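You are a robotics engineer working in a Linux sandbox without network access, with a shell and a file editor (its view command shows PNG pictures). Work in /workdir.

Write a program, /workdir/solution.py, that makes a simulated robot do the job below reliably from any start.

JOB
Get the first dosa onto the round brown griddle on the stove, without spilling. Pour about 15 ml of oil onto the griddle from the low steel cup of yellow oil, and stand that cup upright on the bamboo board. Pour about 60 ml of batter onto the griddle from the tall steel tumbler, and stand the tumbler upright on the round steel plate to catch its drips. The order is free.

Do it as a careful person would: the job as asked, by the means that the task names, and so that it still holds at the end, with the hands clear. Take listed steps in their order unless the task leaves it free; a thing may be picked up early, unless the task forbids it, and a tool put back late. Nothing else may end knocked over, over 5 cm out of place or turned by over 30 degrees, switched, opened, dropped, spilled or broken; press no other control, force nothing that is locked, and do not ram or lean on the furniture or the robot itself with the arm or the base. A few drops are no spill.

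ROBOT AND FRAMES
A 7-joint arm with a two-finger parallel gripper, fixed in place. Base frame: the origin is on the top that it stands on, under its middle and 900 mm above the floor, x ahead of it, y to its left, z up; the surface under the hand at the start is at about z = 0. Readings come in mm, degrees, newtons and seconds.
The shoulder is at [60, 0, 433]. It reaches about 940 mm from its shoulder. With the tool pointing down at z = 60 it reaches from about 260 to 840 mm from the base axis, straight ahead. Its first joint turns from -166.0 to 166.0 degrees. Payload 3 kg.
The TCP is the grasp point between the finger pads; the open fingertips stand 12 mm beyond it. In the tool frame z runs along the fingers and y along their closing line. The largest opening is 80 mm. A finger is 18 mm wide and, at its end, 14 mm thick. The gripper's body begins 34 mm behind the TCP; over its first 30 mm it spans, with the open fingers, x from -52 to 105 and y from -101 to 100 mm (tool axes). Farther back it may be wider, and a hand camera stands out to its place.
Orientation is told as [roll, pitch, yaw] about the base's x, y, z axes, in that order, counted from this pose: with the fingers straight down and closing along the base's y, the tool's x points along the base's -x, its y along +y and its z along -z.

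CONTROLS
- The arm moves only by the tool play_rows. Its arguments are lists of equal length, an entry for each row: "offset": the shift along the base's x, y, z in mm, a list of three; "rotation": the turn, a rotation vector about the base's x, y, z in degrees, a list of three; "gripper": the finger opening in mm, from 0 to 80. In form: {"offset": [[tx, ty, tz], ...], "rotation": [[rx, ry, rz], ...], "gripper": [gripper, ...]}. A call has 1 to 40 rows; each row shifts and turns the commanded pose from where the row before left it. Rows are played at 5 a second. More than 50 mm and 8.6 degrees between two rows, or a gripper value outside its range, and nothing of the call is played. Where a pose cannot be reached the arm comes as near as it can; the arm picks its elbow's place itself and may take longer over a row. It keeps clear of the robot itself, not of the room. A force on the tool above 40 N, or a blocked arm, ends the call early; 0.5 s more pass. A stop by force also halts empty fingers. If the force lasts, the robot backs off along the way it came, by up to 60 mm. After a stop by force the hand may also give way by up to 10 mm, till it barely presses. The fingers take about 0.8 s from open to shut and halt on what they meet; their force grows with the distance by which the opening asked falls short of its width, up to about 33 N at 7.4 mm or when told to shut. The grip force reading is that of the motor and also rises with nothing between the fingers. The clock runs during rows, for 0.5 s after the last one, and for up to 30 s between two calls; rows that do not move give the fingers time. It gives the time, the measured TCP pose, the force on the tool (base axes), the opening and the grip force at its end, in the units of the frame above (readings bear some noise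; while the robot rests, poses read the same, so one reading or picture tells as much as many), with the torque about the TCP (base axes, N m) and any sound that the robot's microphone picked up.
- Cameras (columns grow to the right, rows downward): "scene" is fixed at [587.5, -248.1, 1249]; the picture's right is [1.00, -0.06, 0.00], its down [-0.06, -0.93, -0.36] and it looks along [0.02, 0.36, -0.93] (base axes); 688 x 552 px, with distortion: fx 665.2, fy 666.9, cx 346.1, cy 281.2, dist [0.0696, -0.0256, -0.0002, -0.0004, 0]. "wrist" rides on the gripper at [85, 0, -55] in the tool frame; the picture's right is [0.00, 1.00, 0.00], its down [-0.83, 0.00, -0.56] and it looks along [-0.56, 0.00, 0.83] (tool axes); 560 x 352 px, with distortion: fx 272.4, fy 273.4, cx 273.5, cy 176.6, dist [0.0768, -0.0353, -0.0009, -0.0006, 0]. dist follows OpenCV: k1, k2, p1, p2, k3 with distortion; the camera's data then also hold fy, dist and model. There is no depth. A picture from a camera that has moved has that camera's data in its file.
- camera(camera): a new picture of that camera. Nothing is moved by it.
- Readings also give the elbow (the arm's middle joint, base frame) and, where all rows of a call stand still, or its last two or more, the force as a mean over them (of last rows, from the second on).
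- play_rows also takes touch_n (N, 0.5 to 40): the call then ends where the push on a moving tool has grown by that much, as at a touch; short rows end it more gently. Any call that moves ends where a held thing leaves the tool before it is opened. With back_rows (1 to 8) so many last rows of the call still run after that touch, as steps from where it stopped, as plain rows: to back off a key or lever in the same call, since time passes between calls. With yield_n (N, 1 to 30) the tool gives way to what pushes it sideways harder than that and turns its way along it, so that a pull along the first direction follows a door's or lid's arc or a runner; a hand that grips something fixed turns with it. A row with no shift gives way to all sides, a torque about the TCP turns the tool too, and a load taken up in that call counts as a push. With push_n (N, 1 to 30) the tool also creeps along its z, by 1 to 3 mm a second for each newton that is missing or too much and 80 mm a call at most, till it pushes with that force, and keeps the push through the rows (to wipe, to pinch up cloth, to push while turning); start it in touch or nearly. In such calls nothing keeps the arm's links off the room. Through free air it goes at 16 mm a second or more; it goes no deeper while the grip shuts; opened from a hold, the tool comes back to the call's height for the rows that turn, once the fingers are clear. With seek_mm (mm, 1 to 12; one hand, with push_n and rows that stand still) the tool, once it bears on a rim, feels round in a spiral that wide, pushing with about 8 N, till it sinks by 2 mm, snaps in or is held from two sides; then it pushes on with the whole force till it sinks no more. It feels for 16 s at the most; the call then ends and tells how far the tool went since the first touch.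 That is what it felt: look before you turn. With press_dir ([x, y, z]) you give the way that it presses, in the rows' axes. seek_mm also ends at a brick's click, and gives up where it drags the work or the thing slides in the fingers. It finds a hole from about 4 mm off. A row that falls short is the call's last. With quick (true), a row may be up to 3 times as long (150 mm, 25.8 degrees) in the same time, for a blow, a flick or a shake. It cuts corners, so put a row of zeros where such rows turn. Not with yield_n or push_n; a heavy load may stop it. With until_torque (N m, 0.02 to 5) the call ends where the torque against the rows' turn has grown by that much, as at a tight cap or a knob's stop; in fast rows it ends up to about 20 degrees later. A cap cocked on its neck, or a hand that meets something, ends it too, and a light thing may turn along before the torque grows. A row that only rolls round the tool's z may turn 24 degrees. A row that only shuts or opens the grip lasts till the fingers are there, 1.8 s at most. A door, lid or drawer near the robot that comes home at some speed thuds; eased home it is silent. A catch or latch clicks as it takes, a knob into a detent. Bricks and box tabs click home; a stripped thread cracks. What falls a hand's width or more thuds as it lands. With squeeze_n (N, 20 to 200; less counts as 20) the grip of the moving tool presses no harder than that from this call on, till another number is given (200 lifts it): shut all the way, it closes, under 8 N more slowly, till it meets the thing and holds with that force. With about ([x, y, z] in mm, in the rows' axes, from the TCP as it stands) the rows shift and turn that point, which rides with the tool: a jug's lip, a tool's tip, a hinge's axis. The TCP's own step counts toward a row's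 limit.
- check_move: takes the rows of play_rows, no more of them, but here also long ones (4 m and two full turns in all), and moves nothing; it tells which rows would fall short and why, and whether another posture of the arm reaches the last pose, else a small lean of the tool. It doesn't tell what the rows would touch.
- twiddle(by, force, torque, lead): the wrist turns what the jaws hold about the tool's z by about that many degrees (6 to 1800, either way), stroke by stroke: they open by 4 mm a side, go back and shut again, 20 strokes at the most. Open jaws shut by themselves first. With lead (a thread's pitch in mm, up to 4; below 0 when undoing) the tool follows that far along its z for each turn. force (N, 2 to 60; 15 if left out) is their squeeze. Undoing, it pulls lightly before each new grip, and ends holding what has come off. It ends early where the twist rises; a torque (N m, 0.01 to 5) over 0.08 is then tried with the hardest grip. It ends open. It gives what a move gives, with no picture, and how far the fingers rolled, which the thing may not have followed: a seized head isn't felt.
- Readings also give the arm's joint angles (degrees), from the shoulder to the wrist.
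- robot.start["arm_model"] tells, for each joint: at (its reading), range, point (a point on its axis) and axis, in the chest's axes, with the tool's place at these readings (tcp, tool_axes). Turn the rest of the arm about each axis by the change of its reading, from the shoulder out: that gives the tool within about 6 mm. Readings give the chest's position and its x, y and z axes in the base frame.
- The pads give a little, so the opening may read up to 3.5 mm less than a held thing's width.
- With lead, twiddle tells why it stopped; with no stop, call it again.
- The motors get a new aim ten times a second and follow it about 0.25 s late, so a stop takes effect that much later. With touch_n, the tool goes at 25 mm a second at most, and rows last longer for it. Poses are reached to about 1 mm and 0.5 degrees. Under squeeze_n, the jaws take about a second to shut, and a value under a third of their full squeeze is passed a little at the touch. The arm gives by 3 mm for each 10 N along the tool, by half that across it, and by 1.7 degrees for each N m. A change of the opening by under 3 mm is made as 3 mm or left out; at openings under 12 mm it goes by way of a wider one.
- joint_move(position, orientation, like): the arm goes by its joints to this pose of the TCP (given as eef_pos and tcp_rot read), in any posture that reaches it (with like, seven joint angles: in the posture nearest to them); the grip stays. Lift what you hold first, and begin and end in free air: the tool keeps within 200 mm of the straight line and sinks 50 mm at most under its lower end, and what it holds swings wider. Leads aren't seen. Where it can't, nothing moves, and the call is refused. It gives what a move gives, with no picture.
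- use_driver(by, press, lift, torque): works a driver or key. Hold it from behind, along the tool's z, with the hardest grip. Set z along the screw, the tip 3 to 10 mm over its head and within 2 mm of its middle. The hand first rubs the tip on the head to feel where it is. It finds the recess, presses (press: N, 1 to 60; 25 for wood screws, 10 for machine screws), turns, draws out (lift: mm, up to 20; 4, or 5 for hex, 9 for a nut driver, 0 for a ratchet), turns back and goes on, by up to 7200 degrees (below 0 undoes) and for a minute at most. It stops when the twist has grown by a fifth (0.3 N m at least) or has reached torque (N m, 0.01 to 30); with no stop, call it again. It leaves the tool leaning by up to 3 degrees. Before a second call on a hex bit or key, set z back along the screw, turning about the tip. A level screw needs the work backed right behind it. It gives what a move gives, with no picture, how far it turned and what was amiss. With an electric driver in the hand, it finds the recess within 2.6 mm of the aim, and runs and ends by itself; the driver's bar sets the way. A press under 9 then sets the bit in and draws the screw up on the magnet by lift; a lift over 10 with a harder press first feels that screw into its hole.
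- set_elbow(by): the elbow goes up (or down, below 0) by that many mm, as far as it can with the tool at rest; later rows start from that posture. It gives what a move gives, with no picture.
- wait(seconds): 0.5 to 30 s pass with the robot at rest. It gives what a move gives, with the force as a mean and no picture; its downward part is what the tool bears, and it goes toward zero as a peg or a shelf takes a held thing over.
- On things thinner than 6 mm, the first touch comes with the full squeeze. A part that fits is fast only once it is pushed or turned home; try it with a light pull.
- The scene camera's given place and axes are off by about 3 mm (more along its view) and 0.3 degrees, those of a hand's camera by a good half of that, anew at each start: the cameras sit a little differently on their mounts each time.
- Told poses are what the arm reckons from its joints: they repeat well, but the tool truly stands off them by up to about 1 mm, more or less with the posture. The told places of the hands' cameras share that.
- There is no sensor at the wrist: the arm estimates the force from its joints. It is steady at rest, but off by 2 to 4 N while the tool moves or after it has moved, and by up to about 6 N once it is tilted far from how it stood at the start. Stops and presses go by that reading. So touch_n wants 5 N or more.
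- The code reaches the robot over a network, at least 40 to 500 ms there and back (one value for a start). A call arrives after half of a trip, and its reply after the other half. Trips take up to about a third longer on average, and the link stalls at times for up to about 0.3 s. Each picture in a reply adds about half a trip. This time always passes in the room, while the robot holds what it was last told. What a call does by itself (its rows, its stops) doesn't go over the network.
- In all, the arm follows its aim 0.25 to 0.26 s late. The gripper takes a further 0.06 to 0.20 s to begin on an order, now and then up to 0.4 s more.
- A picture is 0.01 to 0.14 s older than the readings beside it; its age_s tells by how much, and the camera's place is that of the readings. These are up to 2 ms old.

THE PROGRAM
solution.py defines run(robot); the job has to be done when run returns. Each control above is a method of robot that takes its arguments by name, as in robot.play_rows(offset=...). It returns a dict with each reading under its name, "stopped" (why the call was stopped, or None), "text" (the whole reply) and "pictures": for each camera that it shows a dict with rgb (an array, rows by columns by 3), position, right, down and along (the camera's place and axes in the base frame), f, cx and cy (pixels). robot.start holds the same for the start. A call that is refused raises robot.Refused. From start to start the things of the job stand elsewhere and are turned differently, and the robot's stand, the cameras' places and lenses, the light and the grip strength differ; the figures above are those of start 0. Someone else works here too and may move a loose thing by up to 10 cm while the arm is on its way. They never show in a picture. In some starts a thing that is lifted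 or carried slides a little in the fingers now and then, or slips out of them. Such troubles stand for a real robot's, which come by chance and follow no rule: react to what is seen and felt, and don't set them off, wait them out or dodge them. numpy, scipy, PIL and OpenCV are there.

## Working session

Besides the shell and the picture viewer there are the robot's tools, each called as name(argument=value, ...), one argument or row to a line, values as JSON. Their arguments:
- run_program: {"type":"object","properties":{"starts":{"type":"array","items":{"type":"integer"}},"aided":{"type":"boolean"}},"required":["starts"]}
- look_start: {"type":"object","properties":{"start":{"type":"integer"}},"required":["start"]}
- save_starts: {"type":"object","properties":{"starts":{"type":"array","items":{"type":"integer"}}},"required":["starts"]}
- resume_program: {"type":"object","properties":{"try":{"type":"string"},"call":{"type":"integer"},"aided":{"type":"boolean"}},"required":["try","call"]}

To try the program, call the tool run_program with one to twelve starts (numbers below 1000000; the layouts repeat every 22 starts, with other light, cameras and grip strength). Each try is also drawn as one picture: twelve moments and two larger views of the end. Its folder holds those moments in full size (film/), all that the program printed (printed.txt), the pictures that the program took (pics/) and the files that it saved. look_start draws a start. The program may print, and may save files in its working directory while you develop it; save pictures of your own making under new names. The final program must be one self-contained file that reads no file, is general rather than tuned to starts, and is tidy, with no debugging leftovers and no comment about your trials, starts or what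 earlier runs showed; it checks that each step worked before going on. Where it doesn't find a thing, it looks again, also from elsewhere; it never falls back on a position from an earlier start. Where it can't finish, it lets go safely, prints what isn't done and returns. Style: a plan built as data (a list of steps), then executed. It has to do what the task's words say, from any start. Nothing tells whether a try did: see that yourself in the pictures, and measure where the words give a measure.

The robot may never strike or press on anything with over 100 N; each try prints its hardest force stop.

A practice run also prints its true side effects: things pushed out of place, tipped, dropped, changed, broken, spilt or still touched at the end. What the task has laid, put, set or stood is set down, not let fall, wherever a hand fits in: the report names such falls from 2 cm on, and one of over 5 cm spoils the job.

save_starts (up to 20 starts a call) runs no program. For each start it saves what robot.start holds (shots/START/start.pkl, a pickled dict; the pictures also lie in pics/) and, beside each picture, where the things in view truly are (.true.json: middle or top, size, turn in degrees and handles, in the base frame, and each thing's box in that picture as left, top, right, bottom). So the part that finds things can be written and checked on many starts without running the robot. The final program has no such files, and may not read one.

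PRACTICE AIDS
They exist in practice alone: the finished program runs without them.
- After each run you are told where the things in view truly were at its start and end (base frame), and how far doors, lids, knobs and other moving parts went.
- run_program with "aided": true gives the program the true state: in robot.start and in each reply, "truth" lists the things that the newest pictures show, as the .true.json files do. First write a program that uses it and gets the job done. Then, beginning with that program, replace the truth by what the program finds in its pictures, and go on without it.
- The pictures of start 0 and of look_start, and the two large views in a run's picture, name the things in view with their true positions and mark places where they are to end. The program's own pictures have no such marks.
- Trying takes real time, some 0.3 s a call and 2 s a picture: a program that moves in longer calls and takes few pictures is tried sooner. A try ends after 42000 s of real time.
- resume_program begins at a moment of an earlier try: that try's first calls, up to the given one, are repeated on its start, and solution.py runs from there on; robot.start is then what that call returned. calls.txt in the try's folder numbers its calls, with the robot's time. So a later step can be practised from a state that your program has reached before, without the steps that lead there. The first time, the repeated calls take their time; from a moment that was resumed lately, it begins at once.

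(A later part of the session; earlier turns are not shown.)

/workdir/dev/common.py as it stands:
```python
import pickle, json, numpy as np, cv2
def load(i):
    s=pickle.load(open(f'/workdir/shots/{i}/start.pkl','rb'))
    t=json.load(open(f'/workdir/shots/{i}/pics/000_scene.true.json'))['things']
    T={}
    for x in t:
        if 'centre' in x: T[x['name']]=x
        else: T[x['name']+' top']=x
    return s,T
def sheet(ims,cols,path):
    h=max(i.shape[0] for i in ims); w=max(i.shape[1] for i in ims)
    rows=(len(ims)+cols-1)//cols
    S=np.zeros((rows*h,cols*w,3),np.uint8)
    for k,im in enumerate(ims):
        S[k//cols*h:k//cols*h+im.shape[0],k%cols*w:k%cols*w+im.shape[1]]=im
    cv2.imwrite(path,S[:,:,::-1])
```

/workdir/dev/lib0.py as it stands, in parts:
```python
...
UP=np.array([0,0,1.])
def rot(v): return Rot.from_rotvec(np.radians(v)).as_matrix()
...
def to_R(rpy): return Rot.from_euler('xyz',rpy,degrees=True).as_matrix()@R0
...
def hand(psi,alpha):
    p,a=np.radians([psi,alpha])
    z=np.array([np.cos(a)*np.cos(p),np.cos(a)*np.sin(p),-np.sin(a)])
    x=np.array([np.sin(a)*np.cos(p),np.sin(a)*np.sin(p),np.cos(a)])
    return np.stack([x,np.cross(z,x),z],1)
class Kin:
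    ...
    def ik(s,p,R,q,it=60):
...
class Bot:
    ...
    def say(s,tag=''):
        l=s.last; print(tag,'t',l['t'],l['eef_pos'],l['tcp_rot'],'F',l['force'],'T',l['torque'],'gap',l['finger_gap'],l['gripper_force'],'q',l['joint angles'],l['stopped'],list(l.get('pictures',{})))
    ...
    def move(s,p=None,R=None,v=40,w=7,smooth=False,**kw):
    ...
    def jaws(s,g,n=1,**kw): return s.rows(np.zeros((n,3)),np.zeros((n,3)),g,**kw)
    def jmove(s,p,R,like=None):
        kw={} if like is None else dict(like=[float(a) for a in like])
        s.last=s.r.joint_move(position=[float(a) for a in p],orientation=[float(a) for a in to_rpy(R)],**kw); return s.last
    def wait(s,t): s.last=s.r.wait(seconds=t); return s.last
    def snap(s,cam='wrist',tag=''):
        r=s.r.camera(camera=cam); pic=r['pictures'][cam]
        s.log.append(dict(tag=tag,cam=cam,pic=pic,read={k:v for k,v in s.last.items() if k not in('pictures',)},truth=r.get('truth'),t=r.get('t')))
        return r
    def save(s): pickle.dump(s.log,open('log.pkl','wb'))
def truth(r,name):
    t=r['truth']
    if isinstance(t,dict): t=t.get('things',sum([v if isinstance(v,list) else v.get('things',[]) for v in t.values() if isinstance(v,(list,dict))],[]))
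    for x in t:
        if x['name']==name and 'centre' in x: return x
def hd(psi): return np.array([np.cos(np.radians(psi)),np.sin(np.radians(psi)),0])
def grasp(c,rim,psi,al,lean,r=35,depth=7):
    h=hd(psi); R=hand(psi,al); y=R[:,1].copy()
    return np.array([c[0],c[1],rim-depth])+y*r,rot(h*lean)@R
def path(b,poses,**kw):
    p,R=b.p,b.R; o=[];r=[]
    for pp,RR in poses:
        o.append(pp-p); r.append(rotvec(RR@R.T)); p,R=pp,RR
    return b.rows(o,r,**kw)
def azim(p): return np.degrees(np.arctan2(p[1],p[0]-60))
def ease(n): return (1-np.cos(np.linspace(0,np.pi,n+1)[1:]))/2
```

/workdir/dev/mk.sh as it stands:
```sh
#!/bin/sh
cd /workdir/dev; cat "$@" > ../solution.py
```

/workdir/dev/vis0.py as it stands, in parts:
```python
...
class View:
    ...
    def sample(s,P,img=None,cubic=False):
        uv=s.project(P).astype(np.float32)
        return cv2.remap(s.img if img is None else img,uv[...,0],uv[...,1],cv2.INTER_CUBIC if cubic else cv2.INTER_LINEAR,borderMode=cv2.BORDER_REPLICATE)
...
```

```bash
cd /workdir/runs; for d in $(ls -d 0* | tail -2); do echo $d; cat $d/printed.txt | sed 's/\.0//g'; done
```

```text
006_start0
55 14 7 yaw -77 gap 8.4 8 7.6 33.4 dz 20.2 ([699, -78, 23], 1, -16) ([698, -77, 38], 6, -16) ([698, -77, 38], 6, -15) None
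55 14 7 yaw -77 gap 7.6 7.2 7.2 33.1 dz 19.7 ([697, -79, 23], 2, -16) ([694, -78, 40], 5, -16) ([694, -78, 40], 5, -16) None
55 7 7 yaw -77 gap 9.1 8 8 32.9 dz 19.7 ([695, -81, 23], 1, -20) ([689, -78, 34], 13, -18) ([688, -78, 33], 14, -18) None
55 0 7 yaw -77 gap 9.1 8 7.6 32.8 dz 19.6 ([689, -78, 23], 1, -18) ([681, -78, 31], 18, -17) ([680, -78, 30], 19, -17) None
55 20 7 yaw -77 gap 7.6 7.6 7.6 32.8 dz 19.9 ([676, -77, 23], 1, -15) ([676, -77, 43], 2, -15) ([676, -77, 43], 2, -15) None
55 14 11 yaw -77 gap 6.5 5.3 5.3 32.6 dz 20.4 ([677, -78, 23], 0, -16) ([678, -79, 47], 5, -17) ([678, -79, 47], 5, -17) None
55 7 11 yaw -77 gap 7.2 5.3 5.3 33.2 dz 18.4 ([680, -84, 23], 2, -30) ([675, -84, 39], 7, -29) ([675, -84, 39], 6, -29) None
75 14 8 yaw -78 gap 6.8 6.8 6.8 32.7 dz 19.4 ([676, -86, 23], 1, -33) ([674, -87, 38], 5, -33) ([674, -87, 38], 5, -33) None
75 7 8 yaw -78 gap 7.2 5.7 5.7 32.5 dz 17.9 ([676, -87, 24], 3, -33) ([669, -88, 37], 10, -30) ([669, -88, 37], 10, -30) None
75 7 12 yaw -78 gap 4.9 4.6 4.6 33.1 dz 19.6 ([670, -92, 23], 1, -36) ([671, -92, 42], 1, -36) ([671, -92, 42], 1, -36) None
006_start9
55 14 7 yaw -72 gap 0 0 0 0 dz 49.6 ([776, -26, 22], 0, 170) ([776, -26, 22], 0, 170) ([776, -26, 22], 0, 170) None
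55 14 7 yaw -72 gap 0 0 0 0 dz 49.8 ([776, -26, 22], 0, 170) ([776, -26, 22], 0, 170) ([776, -26, 22], 0, 170) None
55 7 7 yaw -72 gap 0 0 0 0 dz 42.4 ([776, -26, 22], 0, 170) ([776, -26, 22], 0, 170) ([776, -26, 22], 0, 170) None
55 0 7 yaw -72 gap 0 0 0 26 dz 36.4 ([776, -26, 22], 0, 170) ([776, -26, 22], 0, 170) ([776, -26, 22], 0, 170) None
55 20 7 yaw -72 gap 0 0 0 0.1 dz 57 ([776, -26, 22], 0, 170) ([776, -26, 22], 0, 170) ([776, -26, 22], 0, 170) None
55 14 11 yaw -72 gap 0 0 0 0 dz 55.2 ([776, -26, 22], 0, 170) ([776, -26, 22], 0, 170) ([776, -26, 22], 0, 170) None
55 7 11 yaw -72 gap 0 0.3 0 0 dz 45.4 ([776, -26, 22], 0, 170) ([776, -26, 22], 0, 170) ([776, -26, 22], 0, 170) None
75 14 8 yaw -72 gap 0 0 0 0.1 dz 44 ([776, -26, 22], 0, 170) ([776, -26, 22], 0, 170) ([776, -26, 22], 0, 170) None
75 7 8 yaw -72 gap 0 0 0 25.8 dz 36.3 ([776, -26, 22], 0, 170) ([776, -26, 22], 0, 170) ([776, -26, 22], 0, 170) None
75 7 12 yaw -72 gap 0 0 0 25.7 dz 38.7 ([776, -26, 22], 0, 170) ([776, -26, 22], 0, 170) ([776, -26, 22], 0, 170) None
```

```bash
cd /workdir; ls dev runs; head -8 runs/006_start9/calls.txt; ls runs/006_start9/film; python3 -c "
import cv2,glob,numpy as np
f=sorted(glob.glob('runs/006_start9/film/*'))
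g=sorted(glob.glob('runs/006_start0/film/*'))
a=[cv2.imread(x) for x in (f[2],g[3],g[10])]
print([x.shape for x in a])
cv2.imwrite('viz/a.png',np.hstack(a))
"
```

```text
dev:
common.py
e1.py
e2.py
e3.py
e4.py
gr.py
lib0.py
mk.sh
scan.py
vis0.py

runs:
003_start0
004_start0
005_start0
006_start0
006_start9
1 3.4 s joint_move
2 4.6 s play_rows
3 5.8 s play_rows
4 7.0 s play_rows
5 8.6 s play_rows
6 8.7 s camera
7 11.4 s play_rows
8 11.6 s camera
00_0s.png
01_11s.png
02_26s.png
03_45s.png
04_65s.png
05_82s.png
06_102s.png
07_122s.png
08_142s.png
09_163s.png
10_182s.png
11_194s.png
[(400, 640, 3), (400, 640, 3), (400, 640, 3)]
```

View /workdir/viz/a.png

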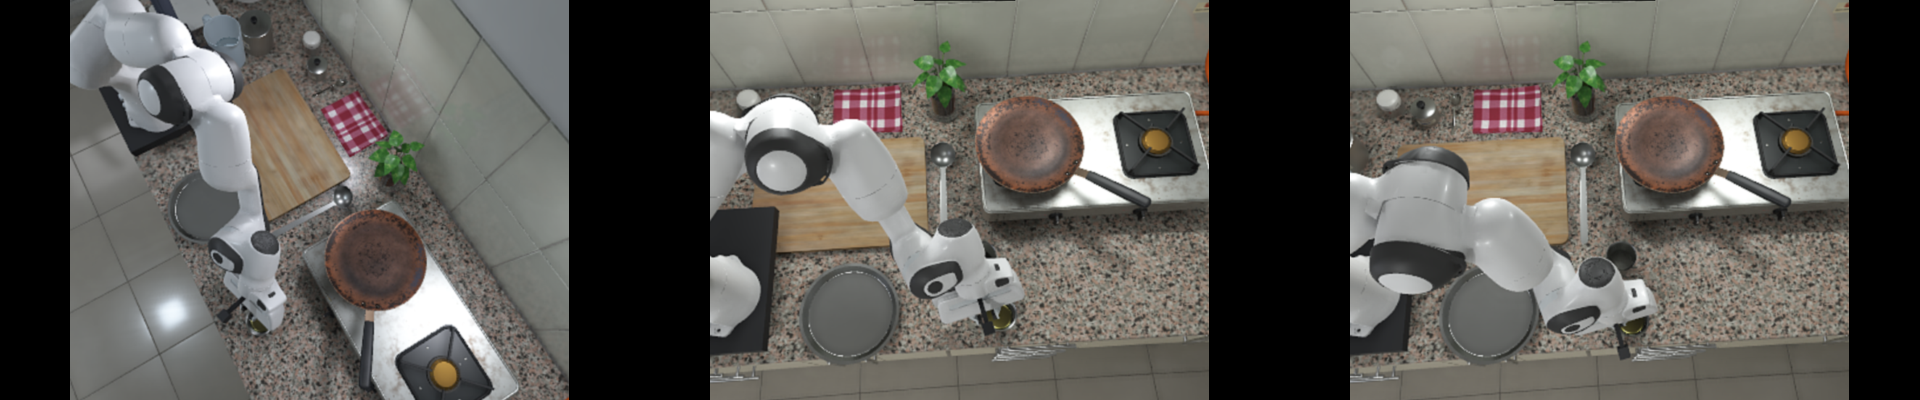

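```bash
cd /workdir/dev; cat > e5.py <<'E'
def tr(r,name):
    t=truth(r,name); return t and (t['centre'],t['tilt'])
def run(robot):
    b=Bot(robot); K=Kin(robot.start)
    try: work(robot,b,K)
    finally: b.save()
def work(robot,b,K):
    oil=np.array(truth(robot.start,'oil cup')['centre']); tum=np.array(truth(robot.start,'steel tumbler')['centre'])
    for name,c,top,rr,angles in(('steel tumbler',tum,98,36,[30,50,58,62,66,69,72,75,78,81]),('oil cup',oil,45,39,[20,30,36,40,43,46,49,52,55])):
        psi=azim(c)-70
        if name[0]=='s':
            R=hand(psi,45); p=np.array([c[0],c[1],82])-R[:,2]*5
            q,e=K.ik(p+UP*120,R,[20,40,-10,110,0,0,-100]); b.jmove(p+UP*120-hd(psi)*50,R,q)
            b.move(p-hd(psi)*50,R); b.snap(tag='pre'); b.move(p,R,v=6,touch_n=8); op=80
            X=np.array([770,325.])
        else:
            p,R=grasp(c,top,psi,75,7,35,12)
            b.move(p+UP*120,R); b.jaws(26); op=26
            b.move(p+UP*35,R); b.move(p,R,v=10,touch_n=8); X=np.array([785,335.])
        b.say('at'); b.snap(tag='at')
        b.jaws(0,3); g=b.last['finger_gap']
        b.move(p+UP*20,R,v=6,smooth=True); rp=b.snap(tag='up'); print(g,b.last['finger_gap'],tr(rp,name))
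        if abs(b.last['finger_gap']-g)>2.5 or truth(rp,name)['tilt']>10: return
        lip=np.array([c[0],c[1],top])+hd(psi)*rr-p
        b.move([p[0],p[1],175+top],v=20,smooth=True)
        psi2=24-85; Z=rot(UP*(psi2-psi)); R=Z@R; lip=Z@lip
        def pose(th):
            M=rot(np.cross(UP,hd(psi2))*th)
            L=np.r_[X,max(175 if name[0]=='s' else 185,160+top*np.cos(np.radians(th)))]
            return L-M@lip,M@R
        pp,RR=pose(20); b.move(pp+UP*10,R,v=20,w=4,smooth=True); b.say('over'); rp=b.snap(tag=name+' 0'); print(tr(rp,name))
        th=0
        for a in angles:
            n=int(abs(a-th)/2)+2
            if th==0: b.move(*pose(a),v=5,w=2,smooth=True)
            else: path(b,[pose(th+(a-th)*f) for f in ease(n)])
            th=a
            rp=b.snap(tag=f'{name} {a}'); print(a,b.last['t'],b.last['eef_pos'],b.last['finger_gap'],b.last['stopped'],tr(rp,name))
            if b.last['stopped']: return
            if a>=angles[3]:
                b.wait(4); rp=b.snap(tag=f'{name} {a} late')
        b.say('end'); b.snap('scene')
        path(b,[pose(20+(th-20)*(1-f)) for f in ease(25)]); b.move(pose(20)[0]+UP*10,R,w=3,smooth=True); b.wait(2); rp=b.snap(tag=name+' back'); print(tr(rp,name))
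        Z=rot(UP*(psi-psi2))
        b.move([p[0],p[1],175+top],Z@R,v=20,w=4,smooth=True)
        b.move(p+UP*15,v=15,smooth=True); b.move(p-UP*6,v=3,touch_n=6); b.say('set'); b.jaws(op,2)
        if op==80: b.move(b.p-hd(psi)*50,v=10)
        b.move(b.p+UP*120); rp=b.snap(tag='left'); print(tr(rp,name))
        b.move([p[0],p[1],300]); b.move([760,360,300],hand(-30,56)); rp=b.snap(tag='griddle')
        b.move([p[0],p[1],300])
E
./mk.sh lib0.py e5.py
```

```text
(no output)
```

run_program(
  starts=[0],
  aided=true,
)

```text
start 0: the program ran to its end; ended at 227 s after 117 calls; force stops 0; side effects: none; picture: runs/007_start0/film.png
truly, at the start (base frame, mm): oil cup middle [699.0, -78.0, 22.0], turned -16.0 degrees; tawa griddle middle [874.0, 277.0, 154.0], turned -38.0 degrees; bamboo board top [290.0, 280.0, 18.0], turned 0.0 degrees; steel tumbler middle [656.0, 56.0, 49.0], turned 112.0 degrees; steel plate top [321.0, -45.0, 4.0], turned -103.0 degrees; bamboo board middle [290.0, 280.0, 9.0], turned 0.0 degrees
truly, at the end (base frame, mm): oil cup middle [698.0, -79.0, 22.0], turned -16.0 degrees; tawa griddle middle [874.0, 277.0, 154.0], turned -38.0 degrees; bamboo board top [290.0, 280.0, 18.0], turned 0.0 degrees; steel tumbler middle [668.0, 21.0, 49.0], turned 112.0 degrees; steel plate top [321.0, -45.0, 4.0], turned -103.0 degrees; left stove knob middle [860.0, 154.0, 58.0], turned to 0.0 degrees (shut 0.0, open 165.0)
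truly, parts that move: left stove knob turns from 0 (shut) to 165 (open) degrees: 0 at the start, 0 to 0 on the way, 0 at the end; top right drawer unit drawer slides from 0 (shut) to 475 (open) mm: 0 at the start, 0 to 0 on the way, 0 at the end; second right drawer unit drawer slides from 0 (shut) to 475 (open) mm: 0 at the start, 0 to 0 on the way, 0 at the end; right stove knob turns from 0 (shut) to 165 (open) degrees: 0 at the start, 0 to 0 on the way, 0 at the end
65.7 None ([747.0, 365.0, 208.0], 43)
66 41.8 [757.9, 348.3, 230.5] 65.7 None ([749.0, 364.0, 205.0], 47)
69 48.3 [757.4, 347.5, 228.1] 65.7 None ([747.0, 364.0, 203.0], 50)
72 54.8 [757.8, 346.1, 223.1] 65.7 None ([748.0, 363.0, 200.0], 53)
75 61.4 [758.8, 344.5, 219.9] 65.7 None ([748.0, 363.0, 197.0], 56)
78 67.9 [760.2, 343.1, 216.9] 65.7 None ([749.0, 362.0, 195.0], 59)
81 74.4 [760.9, 341.3, 212.2] 65.7 None ([749.0, 361.0, 192.0], 62)
end t 79.4 [761.2, 340.8, 212.5] [-0.2, -36.0, 118.9] F [-3.7, 0.5, -1.2] T [-0.08, -0.32, -0.53] gap 65.7 32.4 q [2.5, 72.2, 35.2, 46.7, 2.0, 72.8, -102.5] None []
([758.0, 345.0, 236.0], 19)
set t 105.3 [654.4, 58.4, 81.3] [0.2, 45.2, 115.9] F [0.5, -0.4, 0.1] T [0.24, 0.31, 0.16] gap 65.7 33.1 q [24.3, 46.9, -11.5, 109.4, -69.3, 39.2, -37.6] stopped in row 7: the force on the tool changed by as much as was asked; the commanded pose now lies on the row's line, as far along as the tool got []
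([668.0, 21.0, 49.0], 0)
at t 123.7 [664.9, -86.1, 33.0] [-7.2, 14.6, 101.2] F [-0.1, 0.7, -1.5] T [0.01, -0.07, -0.07] gap 25.8 0.0 q [-1.7, 51.9, -8.3, 110.0, -35.6, 8.7, -73.6] None []
4.9 4.9 ([698.0, -78.0, 42.0], 1)
over t 140.0 [734.7, 353.9, 214.4] [-7.1, 14.9, 117.2] F [-1.8, -0.8, -1.3] T [0.24, -0.38, -0.12] gap 4.9 32.5 q [22.2, 50.9, 11.1, 75.8, -31.0, 50.9, -70.1] None []
([765.0, 370.0, 203.0], 1)
20 144.6 [734.8, 353.8, 204.7] 4.9 None ([763.0, 374.0, 194.0], 20)
30 146.9 [735.2, 352.3, 208.0] 4.9 None ([763.0, 374.0, 199.0], 30)
36 148.9 [735.6, 352.4, 208.9] 4.9 None ([763.0, 375.0, 200.0], 36)
40 150.7 [736.5, 351.0, 210.5] 4.9 None ([763.0, 373.0, 203.0], 40)
43 157.2 [736.5, 349.9, 210.7] 4.9 None ([763.0, 373.0, 203.0], 43)
46 163.7 [736.9, 349.0, 211.0] 4.9 None ([763.0, 373.0, 204.0], 46)
49 170.2 [737.4, 348.5, 211.4] 4.9 None ([764.0, 372.0, 204.0], 49)
52 176.8 [738.9, 347.1, 210.9] 4.9 None ([765.0, 371.0, 204.0], 52)
55 183.3 [739.0, 345.8, 210.7] 4.9 None ([765.0, 370.0, 205.0], 55)
end t 188.3 [738.8, 346.0, 210.8] [-5.2, -40.2, 116.6] F [-3.2, 0.5, 2.5] T [-0.27, -0.34, -0.54] gap 4.9 33.0 q [-7.5, 65.1, 42.1, 70.1, 3.4, 55.4, -102.2] None []
([765.0, 370.0, 203.0], 1)
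set t 215.8 [665.7, -85.6, 33.5] [-7.5, 14.8, 101.4] F [-0.8, 1.4, -1.2] T [-0.01, -0.13, -0.18] gap 4.9 33.6 q [-1.7, 51.9, -8.4, 109.8, -36.5, 8.4, -72.9] stopped in row 8: the force on the tool changed by as much as was asked; the commanded pose now lies on the row's line, as far along as the tool got []
([698.0, -79.0, 22.0], 0)
```

```bash
cd /workdir/dev; head -9 ../runs/007_start0/printed.txt | cut -c1-220; python3 -c "
from common import *
L=pickle.load(open('../runs/007_start0/log.pkl','rb'))
print([(i,l['tag'].replace('steel tumbler','T').replace('oil cup','O')) for i,l in enumerate(L)])
sheet([L[i]['pic']['rgb'] for i in (0,2,3,5,14,20,27,34,38,42,44,47)],3,'../viz/a.png')
"
```

```text
at t 7.3 [653.9, 58.7, 85.7] [-0.1, 45.0, 115.3] F [-1.4, 2.6, -1.8] T [-0.17, 0.04, 0.03] gap 80.2 0.2 q [24.7, 46.3, -12.1, 109.9, -68.4, 38.9, -38.0] None []
73.0 73.0 ([656.0, 56.0, 68.0], 0)
over t 21.6 [750.5, 360.3, 263.5] [-0.2, 45.0, 118.8] F [0.8, 0.5, -2.5] T [0.33, 0.29, -0.36] gap 70.3 32.6 q [37.6, 62.6, -0.4, 50.2, -45.0, 79.6, -67.9] None []
([757.0, 360.0, 231.0], 5)
30 27.8 [750.8, 360.4, 253.5] 65.7 None ([751.0, 359.0, 222.0], 11)
50 31.1 [753.1, 355.5, 245.3] 65.7 None ([748.0, 364.0, 216.0], 31)
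58 33.3 [754.7, 352.6, 239.4] 65.7 None ([747.0, 364.0, 211.0], 39)
62 35.0 [754.8, 351.2, 234.3] 65.7 None ([747.0, 365.0, 208.0], 43)
66 41.8 [757.9, 348.3, 230.5] 65.7 None ([749.0, 364.0, 205.0], 47)
[(0, 'pre'), (1, 'at'), (2, 'up'), (3, 'T 0'), (4, 'T 30'), (5, 'T 50'), (6, 'T 58'), (7, 'T 62'), (8, 'T 62 late'), (9, 'T 66'), (10, 'T 66 late'), (11, 'T 69'), (12, 'T 69 late'), (13, 'T 72'), (14, 'T 72 late'), (15, 'T 75'), (16, 'T 75 late'), (17, 'T 78'), (18, 'T 78 late'), (19, 'T 81'), (20, 'T 81 late'), (21, ''), (22, 'T back'), (23, 'left'), (24, 'griddle'), (25, 'at'), (26, 'up'), (27, 'O 0'), (28, 'O 20'), (29, 'O 30'), (30, 'O 36'), (31, 'O 40'), (32, 'O 40 late'), (33, 'O 43'), (34, 'O 43 late'), (35, 'O 46'), (36, 'O 46 late'), (37, 'O 49'), (38, 'O 49 late'), (39, 'O 52'), (40, 'O 52 late'), (41, 'O 55'), (42, 'O 55 late'), (43, ''), (44, 'O back'), (45, 'left'), (46, 'griddle')]Traceback (most recent call last):
  File "<string>", line 5, in <module>
    sheet([L[i]['pic']['rgb'] for i in (0,2,3,5,14,20,27,34,38,42,44,47)],3,'../viz/a.png')
           ~^^^
IndexError: list index out of range
```

View /workdir/viz/a.png

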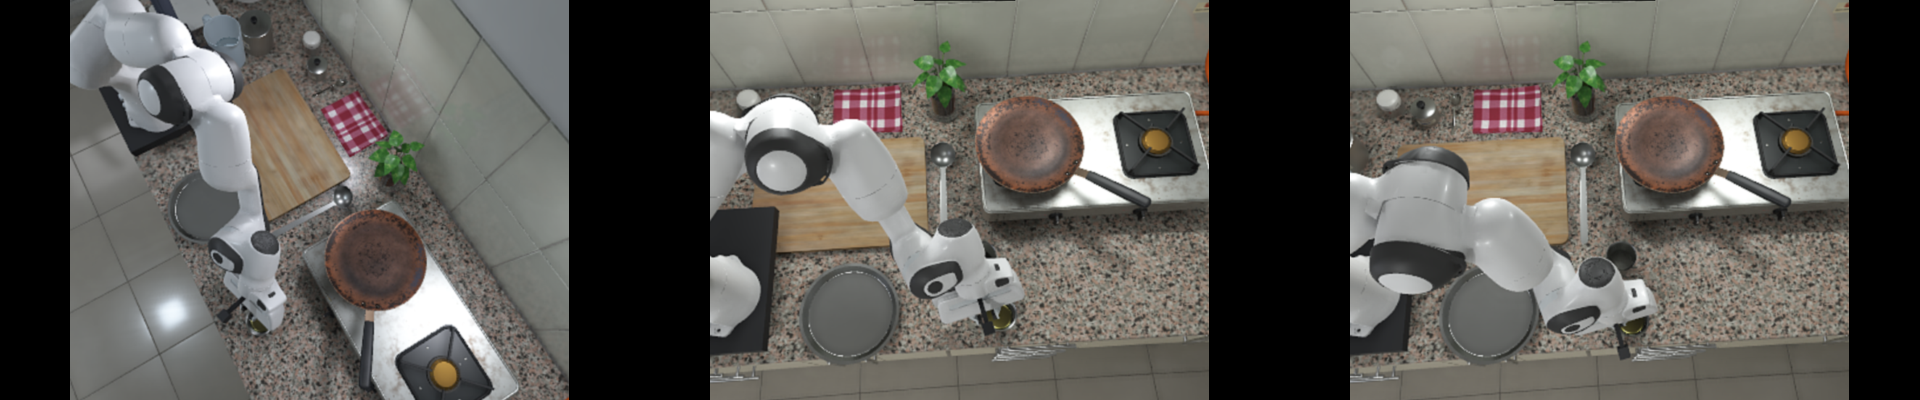

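```bash
cd /workdir/dev; python3 -c "
from common import *
L=pickle.load(open('../runs/007_start0/log.pkl','rb'))
sheet([L[i]['pic']['rgb'] for i in (2,3,5,20,27,31,34,38,39,42,44,46)],3,'../viz/b.png')
"
```

```text
(no output)
```

View /workdir/viz/b.png

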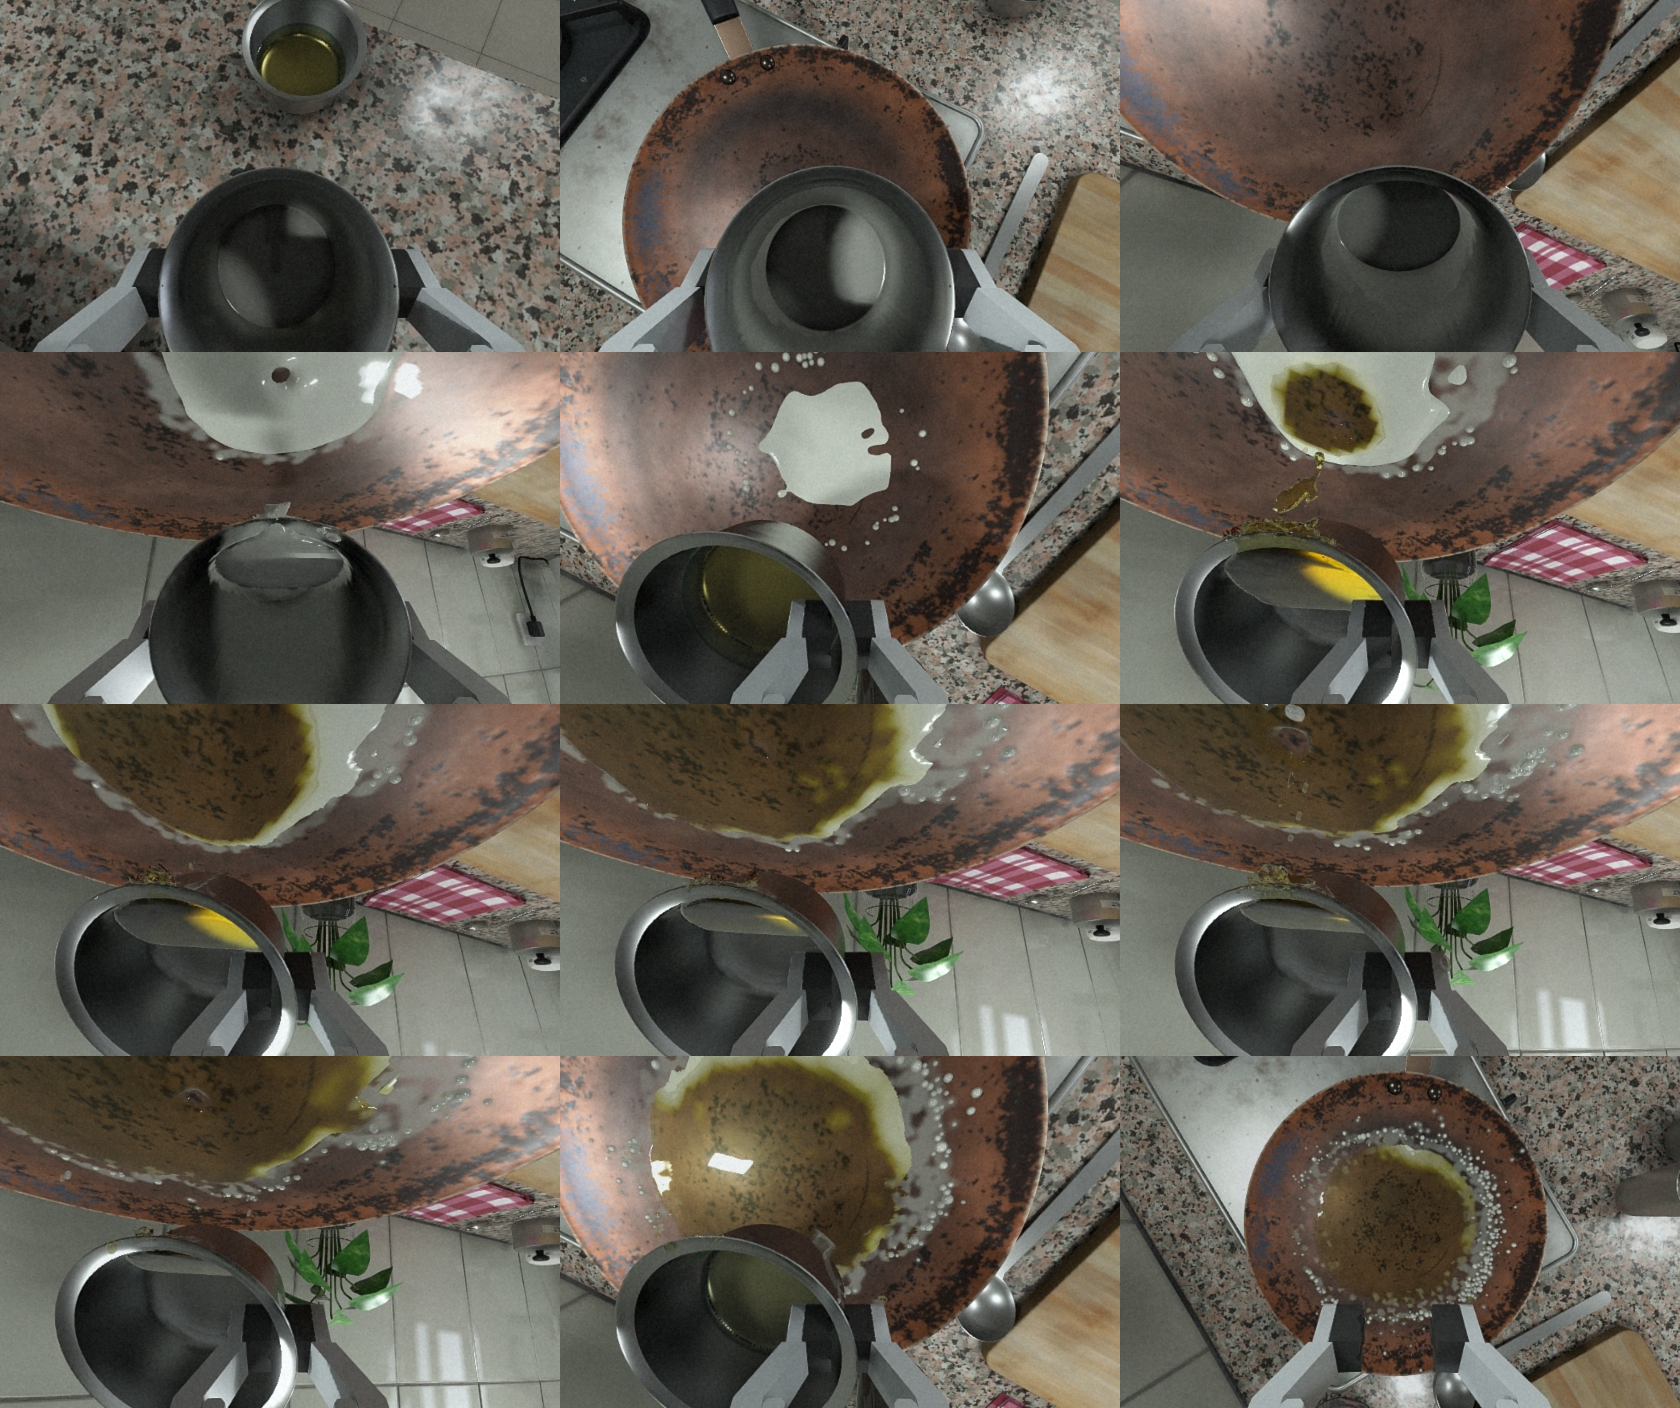

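```bash
cd /workdir/dev; cat > e6.py <<'E'
def tr(r,name):
    t=truth(r,name); return t and (t['centre'],t['tilt'],t['yaw'])
def run(robot):
    b=Bot(robot); K=Kin(robot.start)
    name='steel tumbler'; top=98
    c=np.array(truth(robot.start,name)['centre']); first=True
    for al,lean,depth,r,dp in((75,5,13,33.5,-70),(75,5,18,33.5,-75),(75,5,22,33,-80),(62,5,13,33.5,-85),(62,5,16,33.5,-90),(68,8,17,33.5,-70),(68,2,17,33.5,-80),(85,5,24,33,-80)):
        psi=azim(c)+dp
        p,R=grasp(c,top,psi,al,lean,r,depth)
        if first:
            q,e=K.ik(p+UP*120,R,[20,40,-10,110,0,0,-100]); b.jmove(p+UP*120,R,q); b.jaws(26); first=False
        b.move(p+UP*50,R); b.move(p,R,v=10,touch_n=8); s0=b.last['stopped']
        b.jaws(0,3); g=b.last['finger_gap']; t0=tr(b.snap(tag='shut'),name)
        b.move(p+UP*20,R,v=5,smooth=True); t1=tr(b.snap(tag='up'),name); g1=b.last['finger_gap']
        b.move(p+UP*40,rot(np.cross(UP,hd(psi))*45)@R,w=3,smooth=True); t2=tr(b.snap(tag='tilt'),name)
        b.wait(10); t3=tr(b.snap(tag='tilt'),name)
        b.move(p+UP*20,R,w=3,smooth=True); t4=tr(b.snap(tag='back'),name)
        print(al,lean,depth,'yaw',round(psi),'gap',g,g1,b.last['finger_gap'],c,t0,t1,t2[1],t3[1],t4,s0)
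        b.move(p-UP*1,R,v=4,touch_n=6); b.jaws(26,2)
        b.move(p+UP*50); t=truth(b.snap(tag='left'),name); c=np.array(t['centre'])
        if t['tilt']>3: break
    b.save()
E
./mk.sh lib0.py e6.py
cat > last.sh <<'E'
#!/bin/sh
cd /workdir/runs; n=$(ls | tail -1 | cut -d_ -f1); for d in $(ls -d ${n}_* | sort -t t -k3 -n); do echo "== $d"; cat $d/printed.txt | sed 's/\.0\b//g' | cut -c1-${1:-220}; done
E
chmod +x last.sh
```

```text
(no output)
```

run_program(
  starts=[4],
  aided=true,
)

```text
start 4: the program ran to its end; ended at 313 s after 130 calls; force stops 0; side effects: none; picture: runs/008_start4/film.png
truly, at the start (base frame, mm): oil cup middle [800.0, 27.0, 22.0], turned 171.0 degrees; tawa griddle middle [874.0, 277.0, 154.0], turned -38.0 degrees; bamboo board top [290.0, 280.0, 18.0], turned 0.0 degrees; steel tumbler middle [577.0, 47.0, 49.0], turned 5.0 degrees; steel plate top [380.0, -10.0, 4.0], turned 0.0 degrees; steel plate middle [380.0, -10.0, 11.0], turned 0.0 degrees
truly, at the end (base frame, mm): oil cup middle [800.0, 27.0, 22.0], turned 171.0 degrees; tawa griddle middle [874.0, 277.0, 154.0], turned -38.0 degrees; bamboo board top [290.0, 280.0, 18.0], turned 0.0 degrees; steel tumbler middle [570.0, 29.0, 49.0], turned -14.0 degrees; steel plate top [380.0, -10.0, 4.0], turned 0.0 degrees; steel plate middle [380.0, -10.0, 11.0], turned 0.0 degrees; steel ladle middle [571.0, 268.0, 16.0], turned 88.0 degrees; left stove knob middle [860.0, 154.0, 58.0], turned to 0.0 degrees (shut 0.0, open 165.0); bamboo board middle [290.0, 280.0, 9.0], turned 0.0 degrees
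truly, parts that move: left stove knob turns from 0 (shut) to 165 (open) degrees: 0 at the start, 0 to 0 on the way, 0 at the end
75 5 13 yaw -65 gap 5.1 5.1 5.1 [577.  47.  49.] ([576.0, 44.0, 49.0], 1, 2.0) ([576.0, 44.0, 69.0], 1, 2.0) 45 45 ([576.0, 44.0, 69.0], 0, 2.0) None
75 5 18 yaw -70 gap 4.8 4.8 4.8 [576.  44.  49.] ([575.0, 41.0, 49.0], 1, -2.0) ([575.0, 41.0, 70.0], 1, -2.0) 45 45 ([576.0, 41.0, 69.0], 1, -1.0) None
75 5 22 yaw -75 gap 4.8 4.8 4.8 [576.  41.  49.] ([575.0, 39.0, 49.0], 1, -6.0) ([575.0, 39.0, 69.0], 1, -6.0) 45 45 ([575.0, 39.0, 68.0], 1, -6.0) None
62 5 13 yaw -81 gap 5.4 5.4 5.4 [576.  38.  49.] ([573.0, 36.0, 49.0], 1, -8.0) ([572.0, 35.0, 69.0], 2, -8.0) 45 45 ([573.0, 35.0, 70.0], 2, -8.0) None
62 5 16 yaw -86 gap 5.1 5.1 5.1 [572.  35.  49.] ([569.0, 33.0, 49.0], 0, -9.0) ([569.0, 33.0, 69.0], 0, -9.0) 45 45 ([570.0, 33.0, 69.0], 1, -10.0) None
68 8 17 yaw -66 gap 5.1 5.1 5.1 [570.  33.  49.] ([570.0, 30.0, 51.0], 4, -14.0) ([571.0, 31.0, 71.0], 4, -14.0) 44 44 ([569.0, 31.0, 71.0], 4, -14.0) None
68 2 17 yaw -76 gap 5.4 5.4 5.4 [575.  32.  49.] ([572.0, 30.0, 49.0], 1, -14.0) ([572.0, 29.0, 66.0], 2, -14.0) 45 45 ([572.0, 29.0, 67.0], 2, -14.0) None
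85 5 24 yaw -77 gap 4.8 4.8 4.8 [570.  29.  49.] ([569.0, 28.0, 49.0], 1, -14.0) ([568.0, 28.0, 69.0], 1, -14.0) 45 45 ([568.0, 28.0, 68.0], 1, -14.0) None
```

```bash
cd /workdir/dev; cat > e7.py <<'E'
def run(robot):
    b=Bot(robot); K=Kin(robot.start)
    s=robot.start['pictures']['scene']; al=np.array(s['along']); ri=np.array(s['right']); dn=np.array(s['down'])
    p=np.array(s['position'])+al*560+ri*60
    b.move([450,0,550],hand(180,90)); b.jaws(26)
    for R in (np.stack([np.cross(al,ri),al,ri],1),np.stack([-al,np.cross(ri,-al),ri],1)):
        try: b.jmove(p,R)
        except Exception as e: print(e); continue
        b.say(); b.snap('scene')
    b.save()
E
./mk.sh lib0.py e7.py
```

```text
(no output)
```

run_program(
  starts=[0],
)

```text
start 0: the program ran to its end; ended at 12 s after 6 calls; force stops 0; side effects: none; picture: runs/009_start0/film.png
truly, at the start (base frame, mm): oil cup middle [699.0, -78.0, 22.0], turned -16.0 degrees; tawa griddle middle [874.0, 277.0, 154.0], turned -38.0 degrees; bamboo board top [290.0, 280.0, 18.0], turned 0.0 degrees; steel tumbler middle [656.0, 56.0, 49.0], turned 112.0 degrees; steel plate top [321.0, -45.0, 4.0], turned -103.0 degrees; bamboo board middle [290.0, 280.0, 9.0], turned 0.0 degrees
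truly, at the end (base frame, mm): oil cup middle [699.0, -78.0, 22.0], turned -16.0 degrees; tawa griddle middle [874.0, 277.0, 154.0], turned -38.0 degrees; steel tumbler middle [656.0, 56.0, 49.0], turned 112.0 degrees
 t 8.2 [660.7, -50.2, 726.7] [-90.2, -21.0, 86.1] F [-2.4, 1.8, -1.6] T [0.11, -0.61, -0.08] gap 26.6 0.1 q [51.3, -24.4, -51.9, 111.9, -146.2, 10.1, 58.5] None []
 t 11.2 [660.0, -50.4, 726.3] [-90.3, 68.8, 86.2] F [-2.6, 1.8, -0.9] T [-0.15, -0.42, -0.21] gap 26.6 0.1 q [43.3, -20.4, -45.4, 110.1, -154.3, 7.1, -18.7] None []
```

```bash
cd /workdir/dev; python3 -c "
from common import *
from vis0 import *
from lib0 import *
L=pickle.load(open('../runs/009_start0/log.pkl','rb'))
ims=[]
for l,ax in zip(L,(0,1)):
    v=View(l['pic']); p=np.array(l['read']['eef_pos']); R=to_R(l['read']['tcp_rot'])
    zz,xx=np.meshgrid(np.arange(-220,30,1/3),np.arange(-120,120,1/3))
    im=v.sample(p+zz[...,None]*R[:,2]+xx[...,None]*R[:,ax],cubic=True).clip(0,255).astype(np.uint8).copy()
    for k in range(-220,30,20): cv2.line(im,((k+220)*3,0),((k+220)*3,720),(255,0,0)); cv2.putText(im,str(k),((k+220)*3,12),0,.4,(255,255,0))
    for k in range(-120,120,20): cv2.line(im,(0,(k+120)*3),(750,(k+120)*3),(255,0,0)); cv2.putText(im,str(k),(0,(k+120)*3),0,.4,(255,255,0))
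    ims.append(im)
sheet(ims,2,'../viz/a.png')
"
```

```text
(no output)
```

View /workdir/viz/a.png

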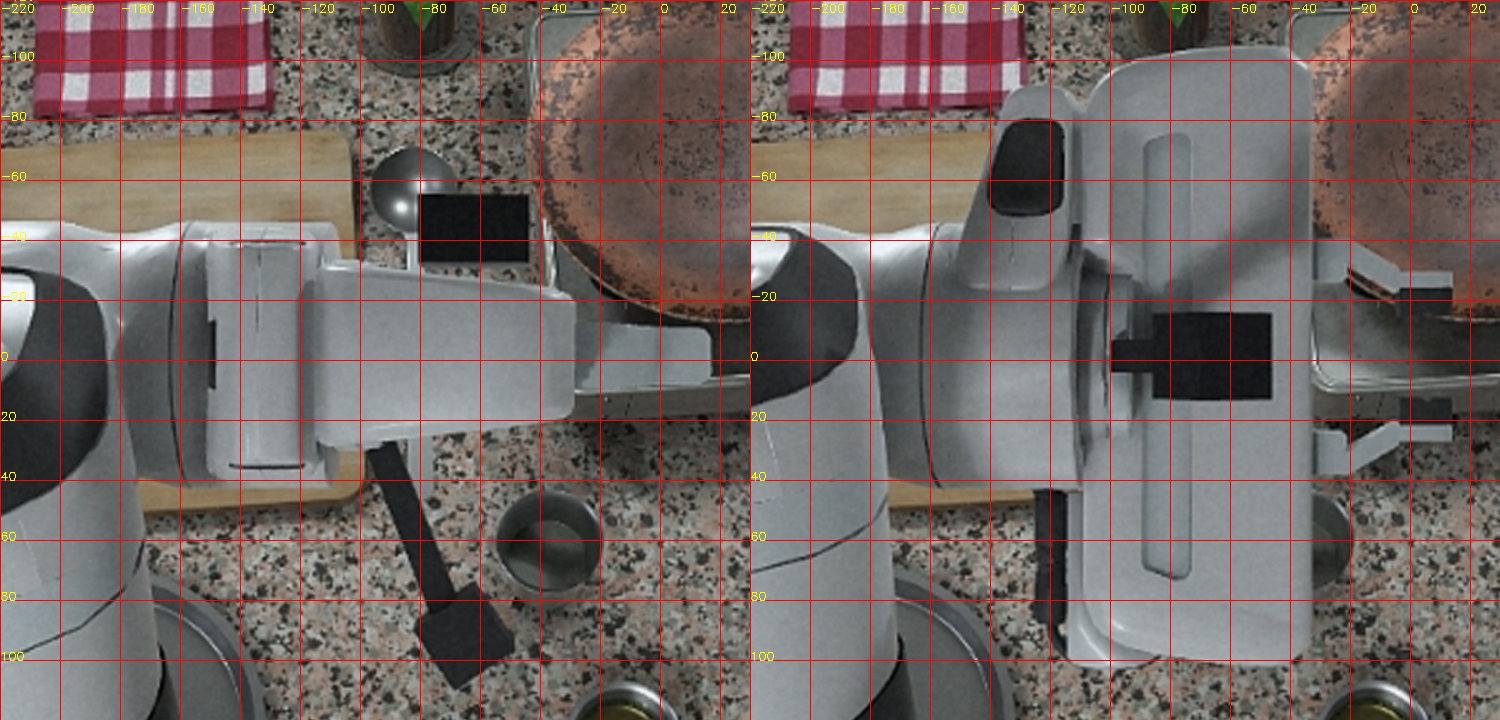

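save_starts(
  starts=[40,41,42,43,44,45,46,47,48,49,50,51,52,53,54,55,56,57,58,61],
)

```text
shots/40: start.pkl, pics/000_scene.true.json, pics/000_wrist.true.json
shots/41: start.pkl, pics/000_scene.true.json, pics/000_wrist.true.json
shots/42: start.pkl, pics/000_scene.true.json, pics/000_wrist.true.json
shots/43: start.pkl, pics/000_scene.true.json, pics/000_wrist.true.json
shots/44: start.pkl, pics/000_scene.true.json, pics/000_wrist.true.json
shots/45: start.pkl, pics/000_scene.true.json, pics/000_wrist.true.json
shots/46: start.pkl, pics/000_scene.true.json, pics/000_wrist.true.json
shots/47: start.pkl, pics/000_scene.true.json, pics/000_wrist.true.json
shots/48: start.pkl, pics/000_scene.true.json, pics/000_wrist.true.json
shots/49: start.pkl, pics/000_scene.true.json, pics/000_wrist.true.json
shots/50: start.pkl, pics/000_scene.true.json, pics/000_wrist.true.json
shots/51: start.pkl, pics/000_scene.true.json, pics/000_wrist.true.json
shots/52: start.pkl, pics/000_scene.true.json, pics/000_wrist.true.json
shots/53: start.pkl, pics/000_scene.true.json, pics/000_wrist.true.json
shots/54: start.pkl, pics/000_scene.true.json, pics/000_wrist.true.json
shots/55: start.pkl, pics/000_scene.true.json, pics/000_wrist.true.json
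shots/56: start.pkl, pics/000_scene.true.json, pics/000_wrist.true.json
shots/57: start.pkl, pics/000_scene.true.json, pics/000_wrist.true.json
shots/58: start.pkl, pics/000_scene.true.json, pics/000_wrist.true.json
shots/61: start.pkl, pics/000_scene.true.json, pics/000_wrist.true.json
```

```bash
cd /workdir/dev; cat > col.py <<'E'
from common import *
from vis0 import *
import os
np.set_printoptions(precision=2,suppress=True,linewidth=200)
ids=sorted(int(d) for d in os.listdir('../shots'))
rows={}
for i in ids:
    s,T=load(i)
    if i%22==17: continue
    v=View(s['pictures']['scene'])
    g=v.img.mean(2); hp=np.abs(g-cv2.GaussianBlur(g,(0,0),2)); rough=cv2.medianBlur((hp/(cv2.GaussianBlur(g,(0,0),2)+5)*500).clip(0,255).astype(np.uint8),11)
    m=rough>0.7*np.percentile(rough,90)
    ref=v.img[m].mean(0)
    def disc(c,r):
        u,w=np.meshgrid(np.linspace(-r,r,21),np.linspace(-r,r,21)); k=u*u+w*w<r*r
        px=v.sample(np.stack([u+c[0],w+c[1],0*u+c[2]],-1))[k]/ref
        L=np.log(px+.02); return np.r_[np.median(px.mean(1)),np.percentile(L[:,0]-L[:,1],[10,50,90]),np.percentile(L[:,1]-L[:,2],[10,50,90])]
    o=T['oil cup']['centre']; t=T['steel tumbler']['centre']; pl=(T.get('steel plate top') or {}).get('top') or T['steel plate']['centre']
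    for n,c,r in(('oil',[o[0],o[1],18],20),('tum',[t[0],t[1],98],30),('gri',[800,335,130],130),('board',[430,320,18],70),('plate',[pl[0],pl[1],4],90),('burner',[1140,335,113],25),('towel',[360,545,10],60),('granite',[1000,-20,0],60)):
        rows.setdefault(n,[]).append(disc(c,r))
    rows.setdefault('ref',[]).append(np.r_[ref,np.percentile(rough,90)])
for n,r in rows.items(): r=np.array(r); print(n,'\n ',np.percentile(r,5,0),'\n ',np.median(r,0),'\n ',np.percentile(r,95,0))
E
python3 col.py
```

```text
oil 
  [ 0.47 -0.05 -0.02 -0.01  0.36  0.43  0.45] 
  [ 0.51 -0.02 -0.01  0.01  0.44  0.48  0.52] 
  [ 0.56 -0.01  0.01  0.03  0.51  0.54  0.59]
tum 
  [ 0.36 -0.12 -0.09 -0.07 -0.04 -0.01  0.01] 
  [ 0.44 -0.1  -0.08 -0.06 -0.03 -0.    0.04] 
  [ 0.65 -0.09 -0.07 -0.03 -0.01  0.02  0.06]
gri 
  [ 0.64  0.05  0.12  0.23 -0.05 -0.01  0.07] 
  [ 0.72  0.11  0.18  0.27 -0.01  0.04  0.12] 
  [1.06 0.14 0.21 0.31 0.01 0.06 0.15]
board 
  [ 1.28 -0.02  0.05  0.12  0.04  0.13  0.21] 
  [1.34 0.02 0.07 0.13 0.1  0.15 0.22] 
  [1.38 0.03 0.09 0.15 0.11 0.16 0.23]
plate 
  [ 0.88 -0.11 -0.11 -0.1  -0.07 -0.07 -0.06] 
  [ 0.96 -0.09 -0.08 -0.07 -0.06 -0.04 -0.03] 
  [ 1.6  -0.08 -0.07 -0.06 -0.04 -0.03 -0.01]
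burner 
  [0.71 0.17 0.18 0.2  0.55 0.62 0.64] 
  [0.98 0.19 0.21 0.22 0.6  0.64 0.67] 
  [1.31 0.2  0.22 0.23 0.65 0.69 0.72]
towel 
  [ 1.12 -0.03  0.47  0.92 -0.38 -0.28 -0.11] 
  [ 1.17  0.02  0.49  0.96 -0.35 -0.27 -0.1 ] 
  [ 1.22  0.05  0.51  1.   -0.33 -0.26 -0.08]
granite 
  [ 1.2  -0.05 -0.01  0.03 -0.02  0.    0.03] 
  [ 1.24 -0.04 -0.01  0.04 -0.01  0.01  0.03] 
  [ 1.28 -0.03  0.    0.05 -0.    0.01  0.04]
ref 
  [87.23 82.08 74.49 42.8 ] 
  [100.31  94.17  87.92  54.  ] 
  [116.37 107.81 100.98  71.  ]
```

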